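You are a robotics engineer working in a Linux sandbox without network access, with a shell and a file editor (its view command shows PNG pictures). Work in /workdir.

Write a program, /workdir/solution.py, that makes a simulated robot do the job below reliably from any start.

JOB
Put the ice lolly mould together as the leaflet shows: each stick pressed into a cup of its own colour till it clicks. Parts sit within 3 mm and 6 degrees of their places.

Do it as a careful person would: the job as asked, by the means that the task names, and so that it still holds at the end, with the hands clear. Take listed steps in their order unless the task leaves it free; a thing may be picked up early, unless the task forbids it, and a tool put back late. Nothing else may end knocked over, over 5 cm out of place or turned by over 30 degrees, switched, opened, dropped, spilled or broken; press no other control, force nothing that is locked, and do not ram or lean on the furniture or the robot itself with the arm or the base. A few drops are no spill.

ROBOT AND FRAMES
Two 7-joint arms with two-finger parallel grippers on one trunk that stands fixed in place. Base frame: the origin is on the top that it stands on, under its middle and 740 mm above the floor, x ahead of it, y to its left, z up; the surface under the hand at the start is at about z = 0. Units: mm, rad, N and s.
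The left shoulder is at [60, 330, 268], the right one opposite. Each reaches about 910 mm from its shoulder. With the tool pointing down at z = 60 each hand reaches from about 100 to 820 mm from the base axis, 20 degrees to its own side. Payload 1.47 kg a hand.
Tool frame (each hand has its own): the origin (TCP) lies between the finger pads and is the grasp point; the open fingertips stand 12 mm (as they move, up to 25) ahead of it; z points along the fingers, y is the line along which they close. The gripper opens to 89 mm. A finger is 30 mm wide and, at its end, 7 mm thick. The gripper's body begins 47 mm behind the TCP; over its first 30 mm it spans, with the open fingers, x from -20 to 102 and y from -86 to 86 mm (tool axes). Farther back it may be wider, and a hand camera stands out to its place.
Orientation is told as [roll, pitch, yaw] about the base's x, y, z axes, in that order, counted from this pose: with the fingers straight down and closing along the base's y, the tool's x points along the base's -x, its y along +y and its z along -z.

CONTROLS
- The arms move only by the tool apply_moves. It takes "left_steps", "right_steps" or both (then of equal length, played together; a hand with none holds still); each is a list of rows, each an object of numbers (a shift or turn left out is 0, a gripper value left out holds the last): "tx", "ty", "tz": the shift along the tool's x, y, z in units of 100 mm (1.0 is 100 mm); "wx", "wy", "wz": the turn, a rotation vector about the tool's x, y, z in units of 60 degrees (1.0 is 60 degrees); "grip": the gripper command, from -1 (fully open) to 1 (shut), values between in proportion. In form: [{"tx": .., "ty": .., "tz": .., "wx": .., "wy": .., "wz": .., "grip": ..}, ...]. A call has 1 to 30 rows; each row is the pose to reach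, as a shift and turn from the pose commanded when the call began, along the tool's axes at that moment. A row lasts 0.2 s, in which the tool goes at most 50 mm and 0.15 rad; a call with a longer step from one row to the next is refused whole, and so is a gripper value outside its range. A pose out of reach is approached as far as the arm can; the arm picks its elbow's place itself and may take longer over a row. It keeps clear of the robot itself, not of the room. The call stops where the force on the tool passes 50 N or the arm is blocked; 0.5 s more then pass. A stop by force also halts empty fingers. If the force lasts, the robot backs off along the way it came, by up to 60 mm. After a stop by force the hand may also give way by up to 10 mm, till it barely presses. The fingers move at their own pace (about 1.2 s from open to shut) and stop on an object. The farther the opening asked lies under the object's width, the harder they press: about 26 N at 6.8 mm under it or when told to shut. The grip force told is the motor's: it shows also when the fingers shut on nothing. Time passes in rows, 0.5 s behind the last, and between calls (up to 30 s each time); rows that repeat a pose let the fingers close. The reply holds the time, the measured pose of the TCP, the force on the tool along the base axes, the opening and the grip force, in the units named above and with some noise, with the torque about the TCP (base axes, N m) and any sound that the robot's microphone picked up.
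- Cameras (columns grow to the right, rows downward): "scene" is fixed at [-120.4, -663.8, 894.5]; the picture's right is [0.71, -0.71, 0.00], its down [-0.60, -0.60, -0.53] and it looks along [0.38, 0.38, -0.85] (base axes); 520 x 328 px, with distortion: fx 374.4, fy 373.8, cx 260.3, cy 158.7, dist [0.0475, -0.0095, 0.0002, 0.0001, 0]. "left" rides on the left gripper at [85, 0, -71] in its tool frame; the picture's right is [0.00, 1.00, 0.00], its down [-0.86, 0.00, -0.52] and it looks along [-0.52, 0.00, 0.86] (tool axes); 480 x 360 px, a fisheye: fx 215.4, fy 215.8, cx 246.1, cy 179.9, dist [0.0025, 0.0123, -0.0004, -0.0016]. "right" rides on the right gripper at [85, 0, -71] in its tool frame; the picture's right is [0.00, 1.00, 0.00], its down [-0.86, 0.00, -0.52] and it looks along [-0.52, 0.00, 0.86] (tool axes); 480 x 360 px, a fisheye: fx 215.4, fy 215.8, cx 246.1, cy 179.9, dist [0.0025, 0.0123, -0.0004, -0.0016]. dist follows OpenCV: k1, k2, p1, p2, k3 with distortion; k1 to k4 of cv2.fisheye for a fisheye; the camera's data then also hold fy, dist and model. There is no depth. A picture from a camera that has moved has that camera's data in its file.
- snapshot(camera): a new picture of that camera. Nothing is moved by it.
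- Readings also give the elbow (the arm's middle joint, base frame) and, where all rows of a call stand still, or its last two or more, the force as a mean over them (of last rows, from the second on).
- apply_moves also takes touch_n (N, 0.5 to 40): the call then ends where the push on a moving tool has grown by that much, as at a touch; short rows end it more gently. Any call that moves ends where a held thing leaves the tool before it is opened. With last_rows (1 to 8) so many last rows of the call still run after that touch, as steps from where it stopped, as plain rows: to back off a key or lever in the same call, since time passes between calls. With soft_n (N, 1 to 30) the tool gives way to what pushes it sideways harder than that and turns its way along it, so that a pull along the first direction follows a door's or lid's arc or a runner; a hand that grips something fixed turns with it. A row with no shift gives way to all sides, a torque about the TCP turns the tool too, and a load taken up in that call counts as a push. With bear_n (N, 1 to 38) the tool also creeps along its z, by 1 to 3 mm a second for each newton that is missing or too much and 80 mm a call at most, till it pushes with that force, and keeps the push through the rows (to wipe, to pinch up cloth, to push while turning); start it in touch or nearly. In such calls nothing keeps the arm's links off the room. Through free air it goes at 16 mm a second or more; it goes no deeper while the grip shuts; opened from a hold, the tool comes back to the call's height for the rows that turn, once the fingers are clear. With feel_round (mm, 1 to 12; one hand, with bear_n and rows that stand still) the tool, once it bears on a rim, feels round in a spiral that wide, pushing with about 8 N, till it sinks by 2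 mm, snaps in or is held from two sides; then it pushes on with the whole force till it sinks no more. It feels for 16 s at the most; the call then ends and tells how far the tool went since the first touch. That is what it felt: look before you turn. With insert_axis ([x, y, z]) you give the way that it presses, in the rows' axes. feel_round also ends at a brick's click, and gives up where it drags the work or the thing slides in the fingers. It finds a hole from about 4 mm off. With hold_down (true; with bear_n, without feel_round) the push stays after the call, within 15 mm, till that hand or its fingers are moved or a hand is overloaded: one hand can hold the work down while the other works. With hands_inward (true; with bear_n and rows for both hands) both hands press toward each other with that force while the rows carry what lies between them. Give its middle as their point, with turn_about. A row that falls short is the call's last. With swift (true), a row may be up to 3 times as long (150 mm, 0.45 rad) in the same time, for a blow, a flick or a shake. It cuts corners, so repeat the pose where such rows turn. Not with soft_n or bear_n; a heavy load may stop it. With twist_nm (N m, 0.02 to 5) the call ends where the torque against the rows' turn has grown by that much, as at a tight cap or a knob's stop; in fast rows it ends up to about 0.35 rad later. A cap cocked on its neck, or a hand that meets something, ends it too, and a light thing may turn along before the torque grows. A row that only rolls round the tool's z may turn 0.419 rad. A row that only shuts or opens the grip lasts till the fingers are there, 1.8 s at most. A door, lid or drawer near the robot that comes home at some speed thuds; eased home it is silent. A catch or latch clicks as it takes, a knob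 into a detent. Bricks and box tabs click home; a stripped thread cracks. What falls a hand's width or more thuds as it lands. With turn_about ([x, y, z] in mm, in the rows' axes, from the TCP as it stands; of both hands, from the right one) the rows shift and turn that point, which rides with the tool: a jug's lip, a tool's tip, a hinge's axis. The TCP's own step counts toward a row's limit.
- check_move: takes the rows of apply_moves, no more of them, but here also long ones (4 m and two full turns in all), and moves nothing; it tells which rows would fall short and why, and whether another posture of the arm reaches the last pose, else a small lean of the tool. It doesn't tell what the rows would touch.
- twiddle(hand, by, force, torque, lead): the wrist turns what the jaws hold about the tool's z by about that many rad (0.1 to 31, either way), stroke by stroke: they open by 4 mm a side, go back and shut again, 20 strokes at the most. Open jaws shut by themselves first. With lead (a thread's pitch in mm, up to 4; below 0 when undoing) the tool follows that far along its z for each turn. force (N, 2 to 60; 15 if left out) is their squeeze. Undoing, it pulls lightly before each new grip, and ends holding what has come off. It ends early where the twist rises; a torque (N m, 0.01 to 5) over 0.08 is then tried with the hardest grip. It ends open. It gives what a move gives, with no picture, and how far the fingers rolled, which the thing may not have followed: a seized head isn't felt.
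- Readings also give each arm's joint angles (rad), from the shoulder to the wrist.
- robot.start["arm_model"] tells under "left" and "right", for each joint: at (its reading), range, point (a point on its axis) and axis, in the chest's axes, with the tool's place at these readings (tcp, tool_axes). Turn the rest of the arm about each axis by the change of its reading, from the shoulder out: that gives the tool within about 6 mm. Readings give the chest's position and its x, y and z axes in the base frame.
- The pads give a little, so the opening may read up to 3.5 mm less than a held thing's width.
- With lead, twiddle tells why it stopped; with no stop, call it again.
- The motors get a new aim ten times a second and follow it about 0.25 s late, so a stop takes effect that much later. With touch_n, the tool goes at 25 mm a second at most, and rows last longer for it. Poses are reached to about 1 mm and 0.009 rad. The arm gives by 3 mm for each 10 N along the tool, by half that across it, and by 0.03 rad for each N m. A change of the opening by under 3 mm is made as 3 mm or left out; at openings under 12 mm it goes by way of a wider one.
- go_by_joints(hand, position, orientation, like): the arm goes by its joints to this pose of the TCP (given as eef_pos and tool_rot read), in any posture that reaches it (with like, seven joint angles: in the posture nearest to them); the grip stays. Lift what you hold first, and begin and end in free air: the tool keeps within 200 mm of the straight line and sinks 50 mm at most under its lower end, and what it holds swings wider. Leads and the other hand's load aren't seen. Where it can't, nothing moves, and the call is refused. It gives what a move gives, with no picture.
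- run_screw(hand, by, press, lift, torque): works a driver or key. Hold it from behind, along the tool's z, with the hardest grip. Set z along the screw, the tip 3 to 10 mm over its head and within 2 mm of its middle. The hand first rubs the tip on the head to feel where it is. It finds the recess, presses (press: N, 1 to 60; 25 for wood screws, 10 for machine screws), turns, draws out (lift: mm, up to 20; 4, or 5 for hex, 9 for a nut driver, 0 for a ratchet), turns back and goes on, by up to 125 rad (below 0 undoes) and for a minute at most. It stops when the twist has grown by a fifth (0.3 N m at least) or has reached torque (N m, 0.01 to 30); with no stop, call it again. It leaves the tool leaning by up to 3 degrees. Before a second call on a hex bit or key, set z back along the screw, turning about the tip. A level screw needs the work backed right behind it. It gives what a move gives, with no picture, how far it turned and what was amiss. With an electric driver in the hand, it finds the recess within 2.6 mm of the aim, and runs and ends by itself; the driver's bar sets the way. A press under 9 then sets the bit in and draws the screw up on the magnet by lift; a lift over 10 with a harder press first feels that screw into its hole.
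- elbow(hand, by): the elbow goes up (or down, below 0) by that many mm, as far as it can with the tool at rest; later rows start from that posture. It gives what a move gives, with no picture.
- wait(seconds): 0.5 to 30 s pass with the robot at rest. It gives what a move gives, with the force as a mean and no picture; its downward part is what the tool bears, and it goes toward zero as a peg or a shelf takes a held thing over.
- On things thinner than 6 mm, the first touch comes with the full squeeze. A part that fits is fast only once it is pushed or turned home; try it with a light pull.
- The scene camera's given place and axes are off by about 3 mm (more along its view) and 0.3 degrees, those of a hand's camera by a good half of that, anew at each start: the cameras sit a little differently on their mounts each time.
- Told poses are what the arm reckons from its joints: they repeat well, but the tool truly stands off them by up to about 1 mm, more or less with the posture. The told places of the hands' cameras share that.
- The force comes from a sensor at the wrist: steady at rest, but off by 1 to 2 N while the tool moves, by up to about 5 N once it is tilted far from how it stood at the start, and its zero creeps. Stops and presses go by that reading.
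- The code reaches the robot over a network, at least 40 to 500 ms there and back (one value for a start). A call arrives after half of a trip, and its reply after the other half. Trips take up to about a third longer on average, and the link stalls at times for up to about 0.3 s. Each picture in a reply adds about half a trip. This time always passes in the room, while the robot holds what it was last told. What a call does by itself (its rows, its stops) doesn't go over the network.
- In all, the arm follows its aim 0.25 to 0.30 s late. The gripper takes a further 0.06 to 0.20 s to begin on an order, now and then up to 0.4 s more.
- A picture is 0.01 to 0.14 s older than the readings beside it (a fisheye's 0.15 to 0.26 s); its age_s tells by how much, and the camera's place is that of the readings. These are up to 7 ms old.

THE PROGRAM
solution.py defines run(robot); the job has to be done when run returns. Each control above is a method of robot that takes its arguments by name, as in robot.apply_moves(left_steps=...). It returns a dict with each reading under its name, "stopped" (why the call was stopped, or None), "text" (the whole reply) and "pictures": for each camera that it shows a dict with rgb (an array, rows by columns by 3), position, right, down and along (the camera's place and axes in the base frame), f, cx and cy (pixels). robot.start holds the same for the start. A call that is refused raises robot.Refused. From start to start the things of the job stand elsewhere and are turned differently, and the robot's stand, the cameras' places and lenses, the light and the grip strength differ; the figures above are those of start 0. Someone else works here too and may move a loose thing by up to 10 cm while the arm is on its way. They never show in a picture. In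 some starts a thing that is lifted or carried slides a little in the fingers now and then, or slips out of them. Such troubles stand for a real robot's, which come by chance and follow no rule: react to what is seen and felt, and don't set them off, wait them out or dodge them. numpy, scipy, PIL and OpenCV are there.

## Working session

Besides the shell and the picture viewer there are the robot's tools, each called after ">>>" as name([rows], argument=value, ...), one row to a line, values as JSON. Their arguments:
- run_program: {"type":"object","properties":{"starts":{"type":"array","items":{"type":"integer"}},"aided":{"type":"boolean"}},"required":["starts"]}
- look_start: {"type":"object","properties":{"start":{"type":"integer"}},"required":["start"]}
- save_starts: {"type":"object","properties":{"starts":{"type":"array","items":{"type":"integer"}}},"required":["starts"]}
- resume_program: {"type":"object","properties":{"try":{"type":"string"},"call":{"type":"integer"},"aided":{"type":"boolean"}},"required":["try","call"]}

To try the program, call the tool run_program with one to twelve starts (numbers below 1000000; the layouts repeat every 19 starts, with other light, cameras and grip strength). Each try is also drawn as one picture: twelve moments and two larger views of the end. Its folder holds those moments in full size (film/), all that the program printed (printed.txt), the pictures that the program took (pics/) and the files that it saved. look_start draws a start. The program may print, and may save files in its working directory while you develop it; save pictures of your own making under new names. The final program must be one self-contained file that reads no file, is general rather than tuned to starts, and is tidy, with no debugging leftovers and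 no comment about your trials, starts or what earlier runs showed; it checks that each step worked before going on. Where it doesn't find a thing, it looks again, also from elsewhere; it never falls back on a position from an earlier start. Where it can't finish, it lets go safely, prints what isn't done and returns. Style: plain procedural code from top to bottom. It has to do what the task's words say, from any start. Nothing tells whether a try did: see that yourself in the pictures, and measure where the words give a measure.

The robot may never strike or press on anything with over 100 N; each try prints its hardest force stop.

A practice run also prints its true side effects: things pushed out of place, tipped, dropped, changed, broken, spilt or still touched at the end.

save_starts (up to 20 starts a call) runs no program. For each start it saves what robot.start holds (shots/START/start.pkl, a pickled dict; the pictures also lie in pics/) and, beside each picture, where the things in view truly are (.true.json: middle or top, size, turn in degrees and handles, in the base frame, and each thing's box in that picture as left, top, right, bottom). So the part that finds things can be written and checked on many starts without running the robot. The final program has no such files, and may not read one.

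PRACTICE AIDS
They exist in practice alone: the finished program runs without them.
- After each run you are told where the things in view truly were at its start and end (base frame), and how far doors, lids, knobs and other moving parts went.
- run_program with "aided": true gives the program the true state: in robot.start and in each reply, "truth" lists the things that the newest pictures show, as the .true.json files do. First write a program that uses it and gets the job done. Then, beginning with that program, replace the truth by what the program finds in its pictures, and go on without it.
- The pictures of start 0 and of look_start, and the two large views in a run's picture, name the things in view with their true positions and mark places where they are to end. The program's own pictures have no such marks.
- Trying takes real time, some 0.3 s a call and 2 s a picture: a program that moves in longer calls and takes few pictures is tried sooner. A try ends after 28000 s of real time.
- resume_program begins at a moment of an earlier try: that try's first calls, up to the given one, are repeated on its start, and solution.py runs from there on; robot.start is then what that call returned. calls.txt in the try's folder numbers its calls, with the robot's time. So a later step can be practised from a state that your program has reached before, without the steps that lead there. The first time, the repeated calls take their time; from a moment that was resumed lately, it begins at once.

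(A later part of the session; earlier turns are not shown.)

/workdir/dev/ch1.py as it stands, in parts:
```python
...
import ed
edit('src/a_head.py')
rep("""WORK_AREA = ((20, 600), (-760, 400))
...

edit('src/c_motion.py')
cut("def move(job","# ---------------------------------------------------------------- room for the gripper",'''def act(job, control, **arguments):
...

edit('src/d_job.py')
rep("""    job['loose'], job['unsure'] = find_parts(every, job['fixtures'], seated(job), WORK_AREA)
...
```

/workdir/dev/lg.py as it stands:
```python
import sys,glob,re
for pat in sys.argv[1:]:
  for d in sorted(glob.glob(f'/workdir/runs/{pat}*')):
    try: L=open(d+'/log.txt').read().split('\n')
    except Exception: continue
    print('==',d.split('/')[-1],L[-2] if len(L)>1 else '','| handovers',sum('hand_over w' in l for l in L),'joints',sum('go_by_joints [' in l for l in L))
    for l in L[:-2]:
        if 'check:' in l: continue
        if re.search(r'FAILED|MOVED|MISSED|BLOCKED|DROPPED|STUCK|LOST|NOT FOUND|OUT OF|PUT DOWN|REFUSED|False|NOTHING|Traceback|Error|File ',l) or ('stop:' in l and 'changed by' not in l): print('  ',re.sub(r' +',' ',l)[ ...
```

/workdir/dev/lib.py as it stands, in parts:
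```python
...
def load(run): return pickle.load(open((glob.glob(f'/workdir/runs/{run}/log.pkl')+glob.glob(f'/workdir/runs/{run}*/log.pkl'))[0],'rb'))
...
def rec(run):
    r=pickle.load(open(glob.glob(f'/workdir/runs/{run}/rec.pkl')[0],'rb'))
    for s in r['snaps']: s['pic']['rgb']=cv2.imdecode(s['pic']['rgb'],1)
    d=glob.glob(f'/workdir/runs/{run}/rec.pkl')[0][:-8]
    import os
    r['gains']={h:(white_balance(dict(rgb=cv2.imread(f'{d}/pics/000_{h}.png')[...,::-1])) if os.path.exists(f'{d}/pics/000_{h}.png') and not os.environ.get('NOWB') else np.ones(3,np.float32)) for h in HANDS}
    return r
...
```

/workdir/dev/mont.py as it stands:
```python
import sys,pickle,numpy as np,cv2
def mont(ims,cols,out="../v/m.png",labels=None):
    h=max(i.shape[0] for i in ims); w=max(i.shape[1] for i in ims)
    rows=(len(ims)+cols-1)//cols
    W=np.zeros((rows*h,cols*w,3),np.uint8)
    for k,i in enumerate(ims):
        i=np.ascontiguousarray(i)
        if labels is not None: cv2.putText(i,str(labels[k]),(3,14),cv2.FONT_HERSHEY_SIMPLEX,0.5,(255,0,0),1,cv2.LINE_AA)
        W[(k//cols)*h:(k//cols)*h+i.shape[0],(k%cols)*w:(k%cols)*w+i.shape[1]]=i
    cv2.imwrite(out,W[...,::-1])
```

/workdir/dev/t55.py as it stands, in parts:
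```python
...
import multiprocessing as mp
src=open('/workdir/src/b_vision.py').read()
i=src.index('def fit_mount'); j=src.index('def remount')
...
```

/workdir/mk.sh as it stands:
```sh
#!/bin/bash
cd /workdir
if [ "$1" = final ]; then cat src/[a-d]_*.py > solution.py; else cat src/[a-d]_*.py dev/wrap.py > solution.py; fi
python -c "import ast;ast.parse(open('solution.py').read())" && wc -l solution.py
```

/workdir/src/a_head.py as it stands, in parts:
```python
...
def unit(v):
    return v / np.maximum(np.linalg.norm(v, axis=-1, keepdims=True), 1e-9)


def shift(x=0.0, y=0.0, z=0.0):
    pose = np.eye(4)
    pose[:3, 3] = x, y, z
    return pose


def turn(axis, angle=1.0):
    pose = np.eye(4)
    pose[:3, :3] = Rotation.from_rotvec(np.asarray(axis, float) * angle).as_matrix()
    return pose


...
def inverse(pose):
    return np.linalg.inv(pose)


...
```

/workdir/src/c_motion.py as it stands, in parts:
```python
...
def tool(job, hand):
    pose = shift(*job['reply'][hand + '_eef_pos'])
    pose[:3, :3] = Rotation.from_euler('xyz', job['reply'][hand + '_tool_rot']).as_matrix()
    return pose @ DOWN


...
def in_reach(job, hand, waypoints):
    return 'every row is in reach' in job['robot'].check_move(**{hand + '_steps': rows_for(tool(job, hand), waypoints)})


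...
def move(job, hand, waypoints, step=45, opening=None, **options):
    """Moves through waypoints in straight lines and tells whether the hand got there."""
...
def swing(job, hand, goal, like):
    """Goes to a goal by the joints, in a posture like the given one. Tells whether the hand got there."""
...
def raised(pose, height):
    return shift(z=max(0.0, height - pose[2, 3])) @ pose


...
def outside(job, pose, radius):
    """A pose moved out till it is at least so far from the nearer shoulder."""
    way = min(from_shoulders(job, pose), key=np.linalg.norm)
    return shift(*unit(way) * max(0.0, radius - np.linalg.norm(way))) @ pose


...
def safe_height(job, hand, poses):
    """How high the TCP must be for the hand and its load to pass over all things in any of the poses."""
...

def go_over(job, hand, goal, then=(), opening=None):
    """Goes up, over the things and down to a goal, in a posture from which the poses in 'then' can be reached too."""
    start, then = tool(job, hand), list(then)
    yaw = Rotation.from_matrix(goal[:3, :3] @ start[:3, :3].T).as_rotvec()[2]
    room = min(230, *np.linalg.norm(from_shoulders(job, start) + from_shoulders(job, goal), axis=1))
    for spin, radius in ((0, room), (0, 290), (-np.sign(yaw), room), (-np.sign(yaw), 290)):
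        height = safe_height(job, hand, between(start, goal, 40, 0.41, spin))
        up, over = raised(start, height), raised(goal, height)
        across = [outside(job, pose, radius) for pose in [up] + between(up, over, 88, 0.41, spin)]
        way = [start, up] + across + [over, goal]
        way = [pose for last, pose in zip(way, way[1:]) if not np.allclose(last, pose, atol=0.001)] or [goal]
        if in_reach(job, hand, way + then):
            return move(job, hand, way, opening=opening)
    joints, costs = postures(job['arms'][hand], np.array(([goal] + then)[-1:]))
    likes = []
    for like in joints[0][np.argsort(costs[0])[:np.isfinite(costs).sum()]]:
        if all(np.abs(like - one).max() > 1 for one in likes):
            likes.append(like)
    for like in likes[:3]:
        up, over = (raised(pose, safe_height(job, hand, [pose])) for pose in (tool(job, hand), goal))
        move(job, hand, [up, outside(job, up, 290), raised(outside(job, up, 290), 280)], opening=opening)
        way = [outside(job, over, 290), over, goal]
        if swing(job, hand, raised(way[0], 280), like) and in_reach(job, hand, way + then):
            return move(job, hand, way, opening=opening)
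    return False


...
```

```bash
cd /workdir; grep -v -E "check:|go_by_joints" runs/029_start115/log.txt | cut -c1-230 | grep -A28 "fill stick 5" | head -60
```

```text
2166.1 c777 fill stick 5 green S82
2192.9 c788   press_home -> None rack [268.2, -192.5] y-18.5 ERR[-0.8, -0.5] -0.5
2205.3 c794   look_closely -> left [308.0, -294.0, 13.0] views 2 P141 loose 9 gr-stick[307.0, -294.0, 15.0] t101 y169 sup0.79 sc939 ERR[0.1, -0.1, -1.5] dt0 dy-1 S83
2205.3 c794   pick_up left cost 8.3 w11 z[0.0, -1.0, 0.0] tip[0.0, -9.0, 21.0] spare 22 skew 0
2215.3 c800     close_on -> True gap 10.6 off [0.2, 0.3, 0.5]
2220.3 c804     see_held -> left gr-stick[299.0, -320.0, 112.0] t102 y170 sup0.56 sc3 ERR[-0.9, 0.2, 0.8] dt-3 dy-0 w11 z[0.0, -1.0, 0.0] tip[0.0, -9.0, 21.0] gap 10.6 P143 S84
2220.3 c804   hand_over w8 z[0.0, 0.0, -1.0] tip[0.0, 0.0, 57.0] S85
2240.6 c815     see_held -> left gr-stick[301.0, 62.0, 222.0] t46 y1 sup0.81 sc31 ERR[0.6, 1.1, 1.1] dt-2 dy1 w11 z[-0.01, -1.0, 0.02] tip[-0.4, -10.5, 21.8] gap 10.6 P145 S86
2246.3 c819     close_on -> True gap 8.0 off [-0.3, 0.9, -0.8]
2249.3 c823     see_held -> right gr-stick[300.0, 62.0, 222.0] t46 y0 sup0.66 sc41 ERR[-0.1, 1.4, 0.2] dt0 dy0 w8 z[-0.01, 0.0, -1.0] tip[0.7, -0.8, 57.7] gap 8.0 P147 S87
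2254.8 c828   see_held -> right gr-stick[317.0, -243.0, 137.0] t0 y-19 sup0.73 sc17 ERR[0.4, 1.8, -0.9] dt-1 dy-1 w8 z[-0.01, 0.0, -1.0] tip[0.8, -0.6, 57.9] gap 8.0 P148 S88
2258.4 c830   off [-0.4, -0.4, 28.3] F [0.7, 1.0, 1.5]
2258.4 c831   sound: None snap [([319.9, -241.6, 114.3], [-2.2, -0.1, 11.6])]
2266.4 c835   press_stick -> seated rack [269.7, -190.6] y-18.8 ERR[0.7, 2.4] -0.8
2266.4 c835 fill -> seated
2269.4 c837 END cpu 315 real 1367 done 2
```

```bash
cd /workdir/dev; time python reg.py src 015 018 019 027
```

```text
survey 857 good 825 wrong 6 missing 26
close 545 good 544 wrong 0 missing 1
real	7m32.260s
user	14m46.107s
sys	0m5.931s
```

```bash
cd /workdir/dev; python - <<'EOF'
import pickle
res=pickle.load(open('/tmp/reg_src.pkl','rb'))
good=lambda x:x[0]<7 and x[1]<20 and x[2]
for sv in (True,False):
    v=[x for k,x in res.items() if k[2]==sv and not k[0].startswith('027')]
    print(sv,len(v),sum(map(good,v)))
for k,x in res.items():
    if not good(x) and (k[0].startswith('027') or x[0]<45 or not k[2]): print(k[:4],[int(a) for a in k[4]],k[5],[round(a) for a in x])
EOF
cd ..; rm -rf src_v9; cp -r src src_v9; ./mk.sh
```

```text
True 689 668
False 393 392
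('015_start4', 0, True, 'green lolly stick') [359, -369, 22] 114 [7, 1, 1]
('015_start4', 23, True, 'orange lolly stick') [317, -534, 55] 0 [7, 2, 1]
('019_start63', 30, False, 'green lolly cup') [262, -92, 38] 180 [999, 0, 0]
('027_start111', 20, True, 'purple lolly cup') [249, 199, 14] 82 [9, 4, 0]
('027_start115', 0, True, 'orange lolly stick') [376, -553, 18] 111 [7, 1, 1]
('027_start115', 6, True, 'green lolly cup') [233, 66, 46] 0 [459, 4, 0]
('027_start115', 6, True, 'green lolly cup') [243, 240, 38] 0 [629, 4, 0]
('027_start115', 6, True, 'orange lolly cup') [386, -44, 38] 0 [30, 88, 1]
('027_start115', 6, True, 'purple lolly cup') [322, 112, 46] 0 [140, 1, 1]
('027_start115', 6, True, 'purple lolly stick') [328, -459, 55] 0 [466, 1, 0]
('027_start115', 6, True, 'orange lolly stick') [255, -380, 55] 0 [9, 2, 1]
('027_start115', 6, True, 'green lolly stick') [242, -524, 55] 0 [168, 4, 1]
('027_start115', 6, True, 'orange lolly stick') [376, -553, 18] 111 [222, 109, 1]
('027_start115', 6, True, 'purple lolly stick') [249, -452, 55] 0 [451, 1, 0]
1765 solution.py
```

>>> run_program(starts=[112,115,111], aided=true)

```text
start 112: the program ran to its end; ended at 936 s after 485 calls; force stops 0; side effects: none; picture: runs/030_start112/film.png
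truly, at the start (base frame, mm): lolly rack middle [298.0, -196.0, 30.0], turned 102.0 degrees; purple lolly cup middle [209.0, -27.0, 46.0], turned 47.0 degrees; orange lolly cup middle [384.0, 35.0, 38.0], turned -143.0 degrees; green lolly cup middle [242.0, 117.0, 46.0], turned -90.0 degrees; green lolly cup middle [407.0, -44.0, 23.0], turned -2.0 degrees; orange lolly cup middle [242.0, 45.0, 46.0], turned -90.0 degrees; purple lolly cup middle [322.0, 117.0, 46.0], turned -90.0 degrees; purple lolly stick middle [295.0, -486.0, 26.0], turned 150.0 degrees; orange lolly stick middle [260.0, -376.0, 55.0], turned -95.0 degrees; green lolly stick middle [202.0, -577.0, 18.0], turned -165.0 degrees; green lolly stick middle [340.0, -383.0, 55.0], turned -95.0 degrees; orange lolly stick middle [309.0, -577.0, 23.0], turned -78.0 degrees; purple lolly stick middle [119.0, -497.0, 26.0], turned -133.0 degrees; lolly mould leaflet middle [555.0, -265.0, 133.0], turned -90.0 degrees; lolly cup board middle [282.0, 45.0, 4.0], turned -90.0 degrees; blue school t-shirt middle [500.0, 224.0, 32.0], its own corners (two of the hem, then the upper outer ends) [[421.0, 219.0, 1.0], [493.0, 228.0, 1.0], [549.0, 126.0, 1.0], [445.0, 301.0, 1.0]], the middle of its top edge [584.0, 202.0, 5.0], 20% lying open
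truly, at the end (base frame, mm): lolly rack middle [299.0, -195.0, 30.0], turned 102.0 degrees; purple lolly cup middle [343.0, -248.0, 46.0], turned 102.0 degrees; orange lolly cup middle [330.0, -188.0, 46.0], turned 102.0 degrees; green lolly cup middle [318.0, -127.0, 46.0], turned 102.0 degrees; green lolly cup middle [280.0, -261.0, 46.0], turned -78.0 degrees; orange lolly cup middle [267.0, -201.0, 46.0], turned -78.0 degrees; purple lolly cup middle [255.0, -141.0, 46.0], turned -79.0 degrees; purple lolly stick middle [255.0, -141.0, 75.0], turned -79.0 degrees; orange lolly stick middle [330.0, -188.0, 76.0], turned -78.0 degrees; green lolly stick middle [280.0, -261.0, 75.0], turned 102.0 degrees; green lolly stick middle [318.0, -127.0, 76.0], turned 102.0 degrees; orange lolly stick middle [267.0, -201.0, 76.0], turned 102.0 degrees; purple lolly stick middle [343.0, -248.0, 76.0], turned 102.0 degrees; lolly stick board middle [294.0, -451.0, 28.0], turned -95.0 degrees; blue school t-shirt middle [500.0, 224.0, 32.0], its own corners (two of the hem, then the upper outer ends) [[421.0, 219.0, 1.0], [493.0, 228.0, 1.0], [549.0, 126.0, 1.0], [445.0, 301.0, 1.0]], the middle of its top edge [584.0, 202.0, 5.0], 20% lying open; lolly mould leaflet middle [555.0, -265.0, 133.0], turned -90.0 degrees
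The mould is put together.

start 115: the program ran to its end; ended at 632 s after 395 calls; force stops 0; side effects: none; picture: runs/030_start115/film.png
truly, at the start (base frame, mm): lolly rack middle [266.0, -192.0, 30.0], turned -18.0 degrees; purple lolly cup middle [240.0, -1.0, 46.0], turned -66.0 degrees; orange lolly cup middle [318.0, 40.0, 46.0], turned -93.0 degrees; green lolly cup middle [233.0, 66.0, 46.0], turned -5.0 degrees; green lolly cup middle [313.0, -32.0, 46.0], turned -93.0 degrees; orange lolly cup middle [386.0, -44.0, 38.0], turned -40.0 degrees; purple lolly cup middle [322.0, 112.0, 46.0], turned -93.0 degrees; purple lolly stick middle [328.0, -459.0, 55.0], turned -95.0 degrees; orange lolly stick middle [255.0, -380.0, 55.0], turned -95.0 degrees; green lolly stick middle [242.0, -524.0, 55.0], turned -95.0 degrees; green lolly stick middle [334.0, -387.0, 55.0], turned -95.0 degrees; orange lolly stick middle [376.0, -553.0, 18.0], turned 111.0 degrees; purple lolly stick middle [249.0, -452.0, 55.0], turned -95.0 degrees; lolly mould leaflet middle [539.0, -153.0, 133.0], turned -92.0 degrees; lolly stick board middle [288.0, -455.0, 28.0], turned -95.0 degrees; lolly cup board middle [278.0, 43.0, 4.0], turned -93.0 degrees
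truly, at the end (base frame, mm): lolly rack middle [266.0, -189.0, 30.0], turned -18.0 degrees; purple lolly cup middle [334.0, -177.0, 46.0], turned -18.0 degrees; orange lolly cup middle [256.0, -220.0, 46.0], turned 162.0 degrees; green lolly cup middle [314.0, -238.0, 46.0], turned -18.0 degrees; green lolly cup middle [216.0, -139.0, 46.0], turned -18.0 degrees; orange lolly cup middle [275.0, -158.0, 46.0], turned -18.0 degrees; purple lolly cup middle [197.0, -201.0, 46.0], turned 162.0 degrees; purple lolly stick middle [335.0, -177.0, 76.0], turned -18.0 degrees; orange lolly stick middle [275.0, -158.0, 76.0], turned -18.0 degrees; green lolly stick middle [315.0, -238.0, 76.0], turned -18.0 degrees; green lolly stick middle [216.0, -139.0, 76.0], turned 162.0 degrees; orange lolly stick middle [256.0, -220.0, 76.0], turned -18.0 degrees; purple lolly stick middle [197.0, -201.0, 76.0], turned 162.0 degrees; lolly stick board middle [288.0, -455.0, 28.0], turned -95.0 degrees; blue school t-shirt middle [500.0, 224.0, 32.0], its own corners (two of the hem, then the upper outer ends) [[421.0, 219.0, 1.0], [493.0, 228.0, 1.0], [549.0, 126.0, 1.0], [445.0, 301.0, 1.0]], the middle of its top edge [584.0, 202.0, 5.0], 20% lying open
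The mould is put together.

start 111: the program ran to its end; ended at 1088 s after 657 calls; force stops 0; side effects: none; picture: runs/030_start111/film.png
truly, at the start (base frame, mm): lolly rack middle [269.0, -226.0, 30.0], turned 167.0 degrees; purple lolly cup middle [185.0, -17.0, 46.0], turned -96.0 degrees; orange lolly cup middle [366.0, 49.0, 14.0], turned 109.0 degrees; green lolly cup middle [321.0, -54.0, 38.0], turned -112.0 degrees; green lolly cup middle [249.0, 1.0, 46.0], turned -63.0 degrees; orange lolly cup middle [166.0, 55.0, 46.0], turned 89.0 degrees; purple lolly cup middle [313.0, 107.0, 46.0], turned -104.0 degrees; purple lolly stick middle [230.0, -448.0, 27.0], turned -94.0 degrees; orange lolly stick middle [189.0, -386.0, 55.0], turned -91.0 degrees; green lolly stick middle [121.0, -518.0, 18.0], turned 159.0 degrees; green lolly stick middle [269.0, -388.0, 55.0], turned -91.0 degrees; orange lolly stick middle [297.0, -547.0, 26.0], turned 137.0 degrees; purple lolly stick middle [187.0, -458.0, 55.0], turned -87.0 degrees; lolly mould leaflet middle [499.0, -245.0, 133.0], turned -90.0 degrees; lolly cup board middle [233.0, 51.0, 4.0], turned -96.0 degrees; blue school t-shirt middle [450.0, 224.0, 32.0], its own corners (two of the hem, then the upper outer ends) [[371.0, 220.0, 1.0], [443.0, 228.0, 1.0], [499.0, 126.0, 1.0], [395.0, 301.0, 1.0]], the middle of its top edge [534.0, 202.0, 5.0], 20% lying open
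truly, at the end (base frame, mm): lolly rack middle [271.0, -223.0, 30.0], turned 166.0 degrees; purple lolly cup middle [203.0, -239.0, 46.0], turned -14.0 degrees; orange lolly cup middle [263.0, -255.0, 46.0], turned 166.0 degrees; green lolly cup middle [218.0, -177.0, 46.0], turned 166.0 degrees; green lolly cup middle [324.0, -269.0, 46.0], turned 166.0 degrees; orange lolly cup middle [279.0, -192.0, 46.0], turned 166.0 degrees; purple lolly cup middle [339.0, -206.0, 46.0], turned -15.0 degrees; purple lolly stick middle [203.0, -239.0, 76.0], turned -14.0 degrees; orange lolly stick middle [279.0, -192.0, 76.0], turned -14.0 degrees; green lolly stick middle [323.0, -269.0, 76.0], turned 166.0 degrees; green lolly stick middle [219.0, -177.0, 76.0], turned 166.0 degrees; orange lolly stick middle [264.0, -255.0, 75.0], turned 167.0 degrees; purple lolly stick middle [339.0, -206.0, 76.0], turned 165.0 degrees; lolly stick board middle [227.0, -459.0, 28.0], turned -91.0 degrees; blue school t-shirt middle [450.0, 224.0, 32.0], its own corners (two of the hem, then the upper outer ends) [[371.0, 220.0, 1.0], [443.0, 228.0, 1.0], [499.0, 126.0, 1.0], [395.0, 301.0, 1.0]], the middle of its top edge [534.0, 202.0, 5.0], 20% lying open; kitchen scale middle [780.0, -500.0, 169.0], turned 0.0 degrees
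truly, parts that move: dial turns from 0 (shut) to 355 (open) degrees: 0 at the start, 0 to 0 on the way, 0 at the end
The mould is put together.
```

```bash
cd /workdir; python dev/lg.py 030 | cut -c1-220 | head -70; grep -h "survey ->" runs/030_*/log.txt | cut -c1-330
```

```text
== 030_start111 1088.4 c657 END cpu 176 real 1049 done 12 | handovers 5 joints 14
    199.4 c128 stop: stopped in row 9 (left hand): the held thing left the tool; the comman thud [([281.0, -136.2, 203.8], [-0.3, 0.3, 0.4])]
    203.8 c129 fill -> DROPPED
    310.0 c198 stop: stopped in row 10 (left hand): the held thing left the tool; the comma thud [([221.4, -83.8, 199.7], [0.0, 0.2, 0.2])]
    316.9 c199 fill -> DROPPED
    642.5 c395 pick_up -> MOVED
    642.5 c395 fill -> MOVED
    732.9 c440 TRUTH MOVED lolly mould leaflet [499.0, -245.0, 133.0] -90.0 -> [506.0, -248.0, 133.0] -89.0
    831.9 c501 stop: stopped in row 3 (right hand): the held thing left the tool; the comma [([313.0, -533.9, 59.5], [-0.4, 0.0, 1.2])]
    835.0 c502 fill -> DROPPED
== 030_start112  935.7 c485 END cpu 134 real 888 done 12 | handovers 5 joints 6
== 030_start115  631.9 c395 END cpu 105 real 601 done 12 | handovers 1 joints 6
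  77.3 c55  survey -> rack [268.8, -224.3] y-13.6 ERR[-0.2, 1.7] -0.6 stand [228.4, -460.1] y-91.0 ERR[1.4, -1.1] 0.0 leaflet [402.0, -244.0] y-90.0 plan [1, 0, 2, 2, 0, 1] loose 12 unsure [] mounts [[-0.3, 3.5, -4.9], [-1.3, -0.5, 0.1]]
 235.3 c151 survey -> rack [270.4, -225.1] y-13.7 ERR[0.4, -0.1] 0.3 stand [228.3, -459.4] y-91.3 ERR[1.3, -0.4] -0.3 leaflet [402.0, -244.0] y-90.0 plan [1, 0, 2, 2, 0, 1] loose 9 unsure [(np.int64(0), [190.0, -395.0])] mounts [[-0.3, 3.5, -4.9], [-1.3, -0.5, 0.1]]
 348.9 c223 survey -> rack [271.3, -225.0] y-13.5 ERR[2.3, -0.0] 0.5 stand [229.0, -459.4] y-91.4 ERR[2.0, -0.4] -0.4 leaflet [402.0, -244.0] y-90.0 plan [1, 0, 2, 2, 0, 1] loose 9 unsure [(np.int64(0), [300.0, -540.0]), (np.int64(1), [125.0, -510.0]), (np.int64(1), [120.0, -540.0]), (np.int64(1), [130.0, -480.0]), (np.int64(0),
 881.3 c532 survey -> rack [268.8, -223.2] y-13.8 ERR[-0.2, -0.2] 0.2 stand [228.1, -458.4] y-91.4 ERR[1.1, 0.6] -0.4 leaflet [402.0, -244.0] y-90.0 plan [1, 0, 2, 2, 0, 1] loose 1 unsure [(np.int64(1), [150.0, -505.0])] mounts [[-0.3, 3.5, -4.9], [-1.3, -0.5, 0.1]]
  95.6 c55  survey -> rack [296.9, -195.6] y-78.2 ERR[-1.1, 0.4] -0.2 stand [293.9, -451.4] y84.8 ERR[-0.1, -0.4] -0.2 leaflet [458.0, -264.0] y-90.0 plan [1, 0, 2, 2, 0, 1] loose 12 unsure [(np.int64(0), [330.0, -760.0])] mounts [[0.5, 0.2, -3.3], [-1.2, -0.8, -0.1]]
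  78.9 c55  survey -> rack [265.7, -192.1] y-17.9 ERR[-0.3, -0.1] 0.1 stand [290.8, -457.3] y84.7 ERR[2.8, -2.3] -0.3 leaflet [430.0, -152.0] y-90.0 plan [1, 0, 2, 2, 0, 1] loose 12 unsure [] mounts [[1.9, 1.6, 1.3], [-0.9, 0.5, 5.1]]
```

```bash
cd /workdir; awk '$1>640 && $1<745' runs/030_start111/log.txt | cut -c1-250; cd dev; python - <<'EOF'
from lib import *
r=rec('030_start111')
for i,s in enumerate(r['snaps']):
    if 385<s['calls']<450:
        L=[t['centre'] for t in s['truth'] or [] if 'leaflet' in t['name']]
        print(i,s['calls'],s['hand'],s['tool'][:3,3].round(),s['tool'][:3,2].round(2),s['tool'][:3,0].round(2),L)
EOF
```

```text
 642.5 c395   pick_up -> MOVED
 642.5 c395 fill -> MOVED
 642.5 c395 fill stick 2 purple S46
 655.5 c401   look_closely -> right [187.0, -457.0, 52.0] views 2 P79 loose 5 pu-stick[230.0, -450.0, 28.0] t69 y85 sup0.63 sc974 ERR[0.2, -1.7, 0.5] dt1 dy-1 | pu-stick[187.0, -457.0, 55.0] t1 y93 sup0.90 sc1189 ERR[0.1, 0.8, -0.2] dt1 dy-0 S47
 655.5 c401   pick_up right cost 3.0 w8 z[0.0, 0.0, -1.0] tip[0.0, 0.0, 62.0] spare 22 skew 0
 668.1 c407     close_on -> True gap 8.0 off [0.4, -0.1, -0.3]
 670.8 c410     see_held -> right pu-stick[187.0, -452.0, 146.0] t14 y95 sup0.73 sc25 ERR[-0.5, 5.5, 0.9] dt14 dy2 w8 z[-0.22, -0.07, -0.97] tip[-0.6, 1.8, 62.3] gap 8.0 P81 S48
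 675.6 c413   see_held -> right pu-stick[337.0, -206.0, 136.0] t0 y-14 sup0.72 sc9 ERR[4.7, -1.4, 6.0] dt-13 dy2 w8 z[-0.22, -0.07, -0.97] tip[-0.6, 1.8, 62.3] gap 8.0 P82 S49
 678.8 c415   off [-0.4, -0.2, 27.6] F [0.4, -0.7, 1.1]
 678.8 c416   stop: stopped in row 10 (right hand): the force on the tool changed by as mu  [([342.9, -205.0, 130.2], [-0.1, -0.4, 1.0])]
 683.1 c418   sound: None snap [([342.2, -204.7, 119.2], [-5.5, 0.0, 30.4])]
 690.1 c422   press_stick -> seated rack [268.8, -224.1] y-14.0 ERR[-1.2, -1.1] -0.0
 690.1 c422 fill -> seated
 690.1 c422 fill stick 1 orange S50
 700.4 c428   look_closely -> right [188.0, -386.0, 54.0] views 2 P84 loose 4 or-stick[188.0, -387.0, 53.0] t1 y89 sup0.72 sc569 ERR[-0.9, -0.8, -1.9] dt1 dy0 S51
 700.4 c428   pick_up right cost 5.5 w8 z[0.0, 0.0, -1.0] tip[-6.0, 0.0, 57.0] spare 22 skew 0
 700.4 c429     check: right hand would fall short: row 8, 9 (row 8: the arm would meet the robot's body; short by 14.0 mm and 0.0 rad; no clear posture reaches the last pose from here; it does with the tool turned by [0.0, 0.262, 0.0] rad about the 
 700.4 c430     check: right hand would fall short: row 8, 10 (row 8: the arm would meet the robot's body; short by 5.0 mm and 0.0 rad; no clear posture reaches the last pose from here; it does with the tool turned by [0.0, 0.262, 0.0] rad about the 
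 700.4 c431     check: right hand would fall short: row 11, 12, 13, 14, 15 (row 11: the arm would meet the robot's body; short by 4.0 mm and 0.227 rad; no clear posture reaches the last pose from here; it does with the tool turned by [0.0, 0.262, 0.0
 700.4 c432     check: right hand would fall short: row 12, 13, 14, 15, 16, 17 (row 12: joint 6, 7 at its end (1 is at the shoulder); short by 2.0 mm and 0.367 rad; no clear posture reaches the last pose from here; it does with the tool turned by [0.
 706.3 c434     go_by_joints ['right'] [322.0, -453.0, 280.0] like [-1.5, -0.8, 0.6, 2.7, -2.7, -1.2, 0.3] q [-1.9, -0.4, 1.1, 2.0, -2.8, -1.3, 0.7]
 716.9 c435     check: right hand would fall short: row 2 (row 2: the arm would meet the robot's body; short by 23.0 mm and 0.0 rad; another posture of the arm reaches the last pose)
 718.3 c437     go_by_joints ['right'] [322.0, -453.0, 280.0] like [0.4, -0.7, -0.5, 2.7, 2.8, -1.1, 1.8] q [0.6, -0.2, -0.9, 2.0, 2.9, -1.3, 1.4]
 732.9 c440     TRUTH MOVED lolly mould leaflet [499.0, -245.0, 133.0] -90.0 -> [506.0, -248.0, 133.0] -89.0
 738.2 c443     close_on -> True gap 8.0 off [-0.2, 0.5, 0.0]
 740.9 c446     see_held -> right or-stick[188.0, -387.0, 142.0] t1 y90 sup0.76 sc33 ERR[-0.4, -1.2, -2.6] dt1 dy0 w8 z[-0.0, -0.0, -1.0] tip[-5.9, -0.5, 56.8] gap 8.0 P86 S52
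76 386 right [ 271. -424.  180.] [-0.  0. -1.] [-0.97 -0.26  0.  ] [[499.0, -245.0, 133.0]]
77 395 right [ 191. -383.  168.] [-0.01 -0.01 -1.  ] [ 0.   -1.    0.01] [[499.0, -245.0, 133.0]]
78 398 right [ 270. -420.  179.] [ 0. -0. -1.] [-0.97  0.26 -0.  ] [[499.0, -245.0, 133.0]]
79 401 right [ 268. -496.  179.] [ 0.  0. -1.] [-0.97 -0.26 -0.  ] [[499.0, -245.0, 133.0]]
80 404 right [ 187. -458.  174.] [-0.01  0.01 -1.  ] [ 0.04 -1.   -0.01] [[499.0, -245.0, 133.0]]
81 410 right [ 188. -458.  190.] [-0.    0.01 -1.  ] [ 0.05 -1.   -0.01] [[499.0, -245.0, 133.0]]
82 413 right [ 342. -204.  180.] [-0.23 -0.03 -0.97] [-0.94  0.27  0.22] [[499.0, -245.0, 133.0]]
83 425 right [ 271. -348.  178.] [-0.  0. -1.] [-0.97  0.26  0.  ] [[499.0, -245.0, 133.0]]
84 428 right [ 269. -423.  180.] [-0. -0. -1.] [-0.97 -0.26  0.  ] [[499.0, -245.0, 133.0]]
85 440 right [ 190. -391.  168.] [-0.01 -0.01 -1.  ] [ 0.01  1.   -0.01] [[506.0, -248.0, 133.0]]
86 446 right [ 188. -392.  182.] [ 0.01 -0.02 -1.  ] [ 0.01  1.   -0.02] [[506.0, -248.0, 133.0]]
87 449 right [ 282. -194.  176.] [ 0.  0. -1.] [-0.97  0.25 -0.  ] [[506.0, -248.0, 133.0]]
```

```bash
cd /workdir/dev; cat > t64.py <<'EOF'
import glob,re,pickle,numpy as np,collections
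rows=[]
for f in sorted(glob.glob('/workdir/runs/0[123]*_start*/rec.pkl')):
    d=f[:-8]; name=d.split('/')[-1]
    if name<'015': continue
    r=pickle.load(open(f,'rb'))
    L=[(s['calls'],np.array(t['centre']),t['yaw']) for s in r['snaps'] for t in s['truth'] or [] if 'leaflet' in t['name'] and 'centre' in t]
    if not L: continue
    moves=[(a[0],b[0],(b[1]-a[1]).tolist(),b[2]-a[2]) for a,b in zip(L,L[1:]) if np.linalg.norm(a[1]-b[1])>1.5]
    c=L[0][1]; sw=[]
    for line in open(d+'/log.txt'):
        m=re.search(r" c(\d+) +go_by_joints \['(\w+)'\] (\[.*?\]) like (\[.*?\]) q (\[.*?\])",line)
        if m:
            p=np.array(eval(m[3])); q=eval(m[5])
            dist=np.hypot(c[0]+66-p[0],max(0,abs(p[1]-c[1])-210))
            park=p.tolist() in ([250,470,280],[410,-640,290])
            rows.append((name,m[2],park,q[5]<0,dist,p[2])); sw.append((int(m[1]),m[2],p.tolist(),q[5],round(dist)))
    for a,b,mv,dy in moves: print(name,a,b,mv,dy,[s for s in sw if a<=s[0]<=b])
print(len({r[0] for r in rows}),'runs',len(rows),'swings')
for key in sorted({r[1:4] for r in rows}):
    D=np.array([r[4] for r in rows if r[1:4]==key]); print(key,len(D),np.percentile(D,[0,10,25,50,75,100]).round())
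EOF
python t64.py
```

```text
015_start16 367 377 [2.0, 0.0, 0.0] 0.0 []
015_start16 377 383 [7.0, -2.0, 0.0] 2.0 []
019_start66 390 397 [4.0, 1.0, 0.0] -1.0 []
019_start69 456 462 [3.0, -1.0, 0.0] -1.0 []
026_start111 492 495 [55.0, 26.0, 0.0] -13.0 []
030_start111 428 440 [7.0, -3.0, 0.0] 1.0 [(434, 'right', [322.0, -453.0, 280.0], -1.3, 243), (437, 'right', [322.0, -453.0, 280.0], -1.3, 243)]
51 runs 666 swings
('left', False, False) 59 [137. 259. 283. 312. 374. 421.]
('left', True, False) 272 [525. 545. 546. 557. 610. 644.]
('right', False, False) 28 [144. 239. 259. 289. 349. 559.]
('right', False, True) 15 [238. 242. 242. 243. 260. 351.]
('right', True, False) 292 [229. 241. 268. 323. 339. 377.]
```

View /workdir/runs/030_start111/film.png

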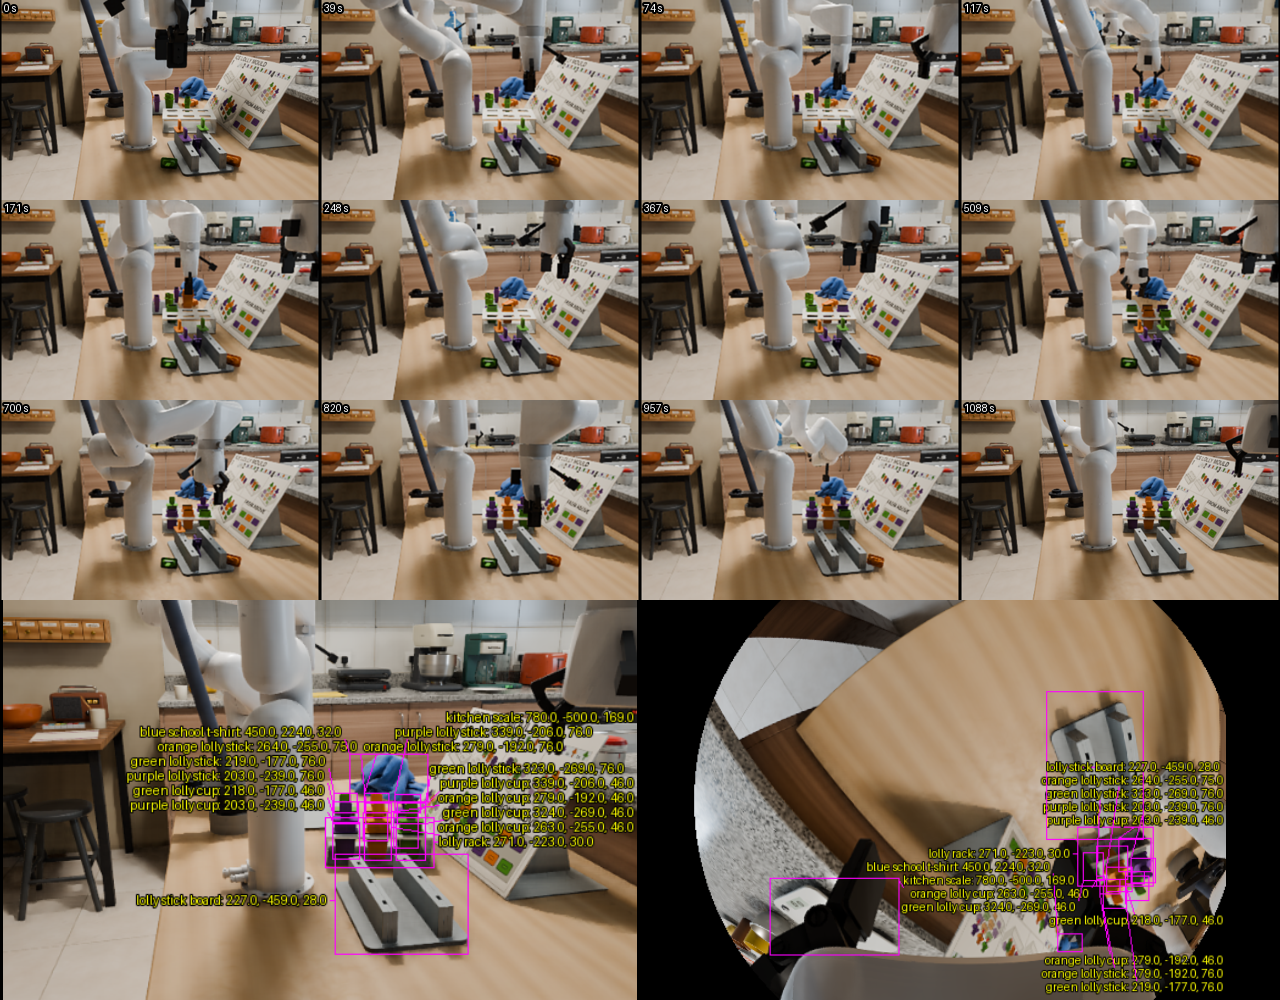

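```bash
cd /workdir; for x in "015_start16 360 385" "019_start66 385 398" "019_start69 450 463"; do set -- $x; echo "== $1"; awk -v a=$2 -v b=$3 '{c=substr($2,2)+0; if (c>=a && c<=b) print}' runs/$1/log.txt | cut -c1-200; done; grep -l -E "go_by_joints.* q \[[^]]*, -[0-9.]+, [-0-9.]+\]$" runs/0{15,18,19,27,30}*/log.txt
```

```text
== 015_start16
 576.7 c360   check: right hand would fall short: row 4, 5 (row 4: joint 6, 7 at its end (1 is at the shoulder); short by 19.0 mm and 0.052 rad; another posture of the arm reaches the last pose)
 576.7 c361   check: right hand would fall short: row 5, 6, 7 (row 5: joint 6, 7 at its end (1 is at the shoulder); short by 32.0 mm and 0.122 rad; another posture of the arm reaches the last pose)
 576.7 c362   check: right hand would fall short: row 8, 9, 10, 11, 12, 13, 14, 15 (row 8: the arm would meet the robot's body; short by 19.0 mm and 0.384 rad; another posture of the arm reaches the l
 594.6 c370   look_closely -> right [298.0, -547.0, 24.0] views 2 P67 loose 2 or-stick[297.0, -546.0, 28.0] t125 y137 sup0.86 sc1258 ERR[0.3, 0.8, 1.6] dt1 dy-0 S45
 594.6 c370   pick_up right cost 18.8 w9 z[-0.0, -1.0, 0.0] tip[-6.0, 5.0, 48.5] spare 22 skew 0
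 594.6 c371     check: right hand would fall short: row 2, 3, 4, 5, 6 (row 2: joint 7 at its end (1 is at the shoulder); short by 30.0 mm and 0.157 rad; another posture of the arm reaches the last pos
 594.6 c372     check: right hand would fall short: row 2, 3, 4, 5, 6 (row 2: joint 7 at its end (1 is at the shoulder); short by 30.0 mm and 0.157 rad; another posture of the arm reaches the last pos
 612.9 c380     close_on -> True gap 6.0 off [-0.1, 0.9, -0.7]
 615.5 c383     TRUTH MOVED lolly mould leaflet [501.0, -245.0, 133.0] -90.0 -> [508.0, -247.0, 133.0] -88.0
 615.5 c383     see_held -> right or-stick[296.0, -548.0, 116.0] t119 y138 sup0.93 sc65 ERR[-0.1, 0.9, -0.2] dt1 dy2 w9 z[0.04, -0.99, -0.12] tip[-5.5, 7.3, 50.7] gap 3.6 P69 S46
 615.5 c383   hand_over w48 z[0.0, 1.0, -0.0] tip[0.0, 9.0, 51.5] S47
== 019_start66
 683.7 c387   look_closely -> right [435.0, 151.0, 10.0] views 2 P71 loose 7 gr-cup[433.0, 150.0, 15.0] t82 y51 sup0.87 sc2122 ERR[0.4, -0.7, 1.3] dt0 dy-1 S36
 683.7 c387   pick_up right cost 24.2 w42 z[0.0, -0.97, -0.26] tip[0.0, -0.8, 67.9] spare 22 skew 11
 690.9 c392     stop: stopped in row 7 (right hand): the force on the tool changed by as muc  [([460.5, 126.1, 63.8], [-0.3, -0.3, 0.2])]
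 695.2 c393     close_on -> False gap 64.0 off [-0.2, 0.4, -70.5]
 695.2 c393   pick_up -> MISSED
 695.2 c393 fill -> MISSED
 695.2 c393 fill cup 5 green S37
== 019_start69
 790.4 c453   look_closely -> right [419.0, -98.0, 19.0] views 2 P86 loose 1 gr-stick[419.0, -97.0, 16.0] t112 y-130 sup0.83 sc1249 ERR[0.3, 0.5, -1.8] dt1 dy0 S57
 790.4 c453   pick_up right cost 15.5 w9 z[-0.0, -1.0, 0.0] tip[-0.0, 5.0, 48.5] spare 22 skew 0
 800.2 c459     close_on -> True gap 8.5 off [0.2, -0.0, -1.4]
 803.1 c462     see_held -> right gr-stick[421.0, -98.0, 107.0] t111 y-128 sup0.66 sc56 ERR[-1.7, 1.1, -0.4] dt1 dy1 w9 z[0.0, -1.0, -0.01] tip[0.3, 8.1, 49.5] gap 3.1 P88 S58
 803.1 c462   hand_over w24.5 z[0.0, 0.26, -0.97] tip[0.0, -4.8, 66.6] S59
runs/015_start16/log.txt
runs/015_start2/log.txt
runs/015_start8/log.txt
runs/018_start16/log.txt
runs/027_start111/log.txt
runs/027_start116/log.txt
runs/027_start130/log.txt
runs/030_start111/log.txt
```

```bash
cd /workdir; python - <<'EOF'
def sub(f,a,b):
    s=open(f).read(); assert s.count(a)==1,(f,a,s.count(a)); open(f,'w').write(s.replace(a,b))
A,B,C,D=('src/'+n for n in ('a_head.py','b_vision.py','c_motion.py','d_job.py'))
sub(C,'''def go_over(job, hand, goal, then=(), opening=None):''','''def way_to_open_air(job, hand, pose, wide):
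    """Poses from one to where the arm can change its posture. A wide swing is made out at the arm's own side."""
    up = raised(pose, safe_height(job, hand, [pose]))
    way = [up, outside(job, up, 290), raised(outside(job, up, 290), 280)]
    if wide:
        shoulder, side = shift(*job['arms'][hand]['shoulder']), 1 if hand == 'left' else -1
        local = inverse(shoulder) @ way[-1]
        local[:2, 3] = 290 * unit(local[:2, 3])
        angles = np.arange(0, 1.3 - side * np.arctan2(local[1, 3], local[0, 3]), 0.2)
        way += [shoulder @ turn(Z, side * angle) @ local for angle in angles]
    return way


def go_over(job, hand, goal, then=(), opening=None):''')
sub(C,"""        up, over = (raised(pose, safe_height(job, hand, [pose])) for pose in (tool(job, hand), goal))
        move(job, hand, [up, outside(job, up, 290), raised(outside(job, up, 290), 280)], opening=opening)
        way = [outside(job, over, 290), over, goal]
        if swing(job, hand, raised(way[0], 280), like) and in_reach(job, hand, way + then):
            return move(job, hand, way, opening=opening)
""","""        turns_over = abs(like[4] - job['reply'][hand + '_joint angles'][4]) > 1.8
        move(job, hand, way_to_open_air(job, hand, tool(job, hand), turns_over), opening=opening)
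        end, *way = way_to_open_air(job, hand, goal, turns_over)[::-1] + [goal]
        like[0] += Rotation.from_matrix((end @ inverse(goal))[:3, :3]).as_rotvec() @ job['arms'][hand]['axis'][0]
        if swing(job, hand, end, like) and in_reach(job, hand, way + then):
            return move(job, hand, way, opening=opening)
""")
EOF
./mk.sh; awk 'length>120' src/*.py; grep -h -E "go_by_joints.* q \[[^]]*, -[0-9.]+, [-0-9.]+\]$" -A3 runs/0{15,18,27}*/log.txt | cut -c1-200 | head -70
```

```text
1779 solution.py
 444.8 c284     go_by_joints ['right'] [322.0, -454.0, 280.0] like [0.8, -0.9, -0.6, 2.7, 2.6, -1.2, -1.0] q [1.2, -0.6, -1.1, 2.1, 2.6, -1.4, -1.3]
 461.8 c290     close_on -> True gap 8.0 off [0.2, -0.4, 0.0]
 464.4 c293     see_held -> right or-stick[190.0, -386.0, 146.0] t1 y89 sup0.81 sc28 ERR[0.3, 0.0, 1.6] dt1 dy0 w8 z[-0.0, 0.0, -1.0] tip[-6.1, 0.0, 56.2] gap 8.0 P54 S34
 468.2 c296   see_held -> right or-stick[279.0, -194.0, 137.0] t0 y167 sup0.43 sc9 ERR[0.6, 0.1, 1.1] dt-1 dy0 w8 z[-0.0, 0.0, -1.0] tip[-6.1, 0.0, 56.2] gap 8.0 P55 S35
--
 597.5 c354     go_by_joints ['right'] [290.0, -507.0, 280.0] like [-1.5, -0.6, 0.5, 2.8, -2.7, -0.8, 1.8] q [-2.1, -0.6, 1.0, 2.2, -2.6, -1.3, 1.8]
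 611.7 c360     close_on -> True gap 10.8 off [-0.3, -0.0, -0.4]
 614.6 c363     see_held -> right or-stick[185.0, -436.0, 108.0] t112 y-93 sup0.44 sc4 ERR[-0.5, 0.4, -0.1] dt2 dy-0 w11 z[0.0, -0.97, 0.26] tip[0.0, -8.7, 23.3] gap 10.8 P68 S42
 614.6 c363   hand_over w8 z[0.0, 0.0, -1.0] tip[0.0, 0.0, 57.0] S43
--
 690.2 c368     go_by_joints ['right'] [346.0, -286.0, 280.0] like [0.5, -0.3, 0.4, 2.9, 2.4, -0.8, -2.3] q [0.8, -0.2, -0.1, 2.3, 2.5, -1.2, -2.7]
 704.1 c374     close_on -> True gap 3.6 off [0.1, 0.4, -2.2]
 707.4 c377     see_held -> right or-stick[282.0, -355.0, 116.0] t123 y-141 sup0.67 sc55 ERR[0.2, 1.8, 0.3] dt5 dy1 w9 z[0.0, -1.0, -0.03] tip[0.4, 7.1, 49.5] gap 3.6 P73 S49
 707.4 c377   hand_over w48 z[0.0, 1.0, -0.0] tip[0.0, 9.0, 51.5] S50
--
 537.8 c346     go_by_joints ['right'] [323.0, -453.0, 280.0] like [0.8, -0.9, -0.6, 2.7, 2.6, -1.2, -1.0] q [1.2, -0.6, -1.1, 2.1, 2.6, -1.4, -1.3]
 550.8 c352     close_on -> True gap 8.0 off [-0.5, -0.7, -1.2]
 553.4 c355     see_held -> right or-stick[189.0, -385.0, 144.0] t0 y89 sup0.78 sc32 ERR[0.4, 0.5, -0.5] dt0 dy-0 w8 z[-0.0, -0.0, -1.0] tip[-6.0, 0.1, 58.5] gap 8.0 P68 S41
 553.4 c359   INJECTED DROP [274.9, -211.7, 222.2]
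--
 806.0 c481     go_by_joints ['right'] [323.0, -452.0, 280.0] like [0.7, -0.9, -0.6, 2.8, 2.6, -1.2, -1.0] q [1.2, -0.6, -1.1, 2.1, 2.6, -1.4, -1.2]
 813.9 c484   pick_up -> MOVED
 813.9 c484 fill -> MOVED
 813.9 c484 fill stick 2 purple S49
--
 884.6 c524     go_by_joints ['right'] [323.0, -453.0, 280.0] like [-1.5, -0.8, 0.6, 2.7, -2.7, -1.2, 0.3] q [-1.9, -0.5, 1.1, 2.1, -2.7, -1.3, 0.6]
 891.9 c525     check: right hand would fall short: row 2 (row 2: the arm would meet the robot's body; short by 29.0 mm and 0.0 rad; another posture of the arm reaches the last pose)
 893.2 c527     go_by_joints ['right'] [323.0, -453.0, 280.0] like [0.4, -0.7, -0.5, 2.7, 2.8, -1.1, 1.8] q [0.7, -0.2, -0.9, 2.0, 2.9, -1.3, 1.4]
 909.2 c533     close_on -> True gap 8.0 off [0.2, 0.3, 0.1]
 911.9 c536     see_held -> right or-stick[188.0, -386.0, 143.0] t1 y90 sup0.89 sc32 ERR[-0.5, -0.2, -0.7] dt1 dy1 w8 z[-0.01, -0.0, -1.0] tip[-5.6, -0.2, 55.6] gap 8.0 P111 S55
 916.0 c539   see_held -> right or-stick[276.0, -192.0, 136.0] t0 y167 sup0.73 sc16 ERR[0.4, -0.0, -0.7] dt-1 dy-0 w8 z[-0.01, -0.0, -1.0] tip[-5.5, -0.2, 56.0] gap 8.0 P112 S56
--
 523.4 c293     go_by_joints ['right'] [291.0, -506.0, 280.0] like [-1.5, -0.6, 0.5, 2.8, -2.7, -0.8, 1.8] q [-2.1, -0.6, 1.0, 2.2, -2.6, -1.3, 1.8]
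 535.9 c299     close_on -> True gap 10.9 off [0.5, -0.5, -0.2]
 538.9 c302     see_held -> right or-stick[186.0, -436.0, 108.0] t112 y-93 sup0.61 sc9 ERR[0.3, 0.4, 0.5] dt2 dy-0 w11 z[0.0, -0.97, 0.26] tip[0.0, -8.7, 23.3] gap 10.9 P58 S37
 538.9 c302   hand_over w8 z[0.0, 0.0, -1.0] tip[0.0, 0.0, 57.0] S38
--
 573.1 c328     go_by_joints ['right'] [322.0, -454.0, 280.0] like [-1.5, -0.8, 0.6, 2.7, -2.7, -1.2, 0.3] q [-2.1, -0.6, 1.1, 2.1, -2.6, -1.4, 0.4]
 578.3 c329     check: right hand would fall short: row 2 (row 2: the arm would meet the robot's body; short by 23.0 mm and 0.0 rad; another posture of the arm reaches the last pose)
 579.7 c331     go_by_joints ['right'] [322.0, -454.0, 280.0] like [0.5, -0.7, -0.5, 2.7, 2.8, -1.1, 1.8] q [0.7, -0.2, -0.9, 2.0, 2.9, -1.3, 1.4]
 595.0 c337     close_on -> True gap 8.1 off [-0.3, -0.1, 0.1]
 597.6 c340     see_held -> right or-stick[187.0, -387.0, 143.0] t1 y89 sup0.91 sc37 ERR[-0.8, -0.8, -0.8] dt1 dy-0 w8 z[-0.0, -0.0, -1.0] tip[-5.9, -0.2, 56.8] gap 8.1 P62 S40
 601.7 c343   see_held -> right or-stick[278.0, -191.0, 137.0] t0 y166 sup0.70 sc21 ERR[1.4, -1.4, -1.0] dt-2 dy-1 w8 z[-0.0, -0.0, -1.0] tip[-5.8, -0.3, 57.2] gap 8.1 P63 S41
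```

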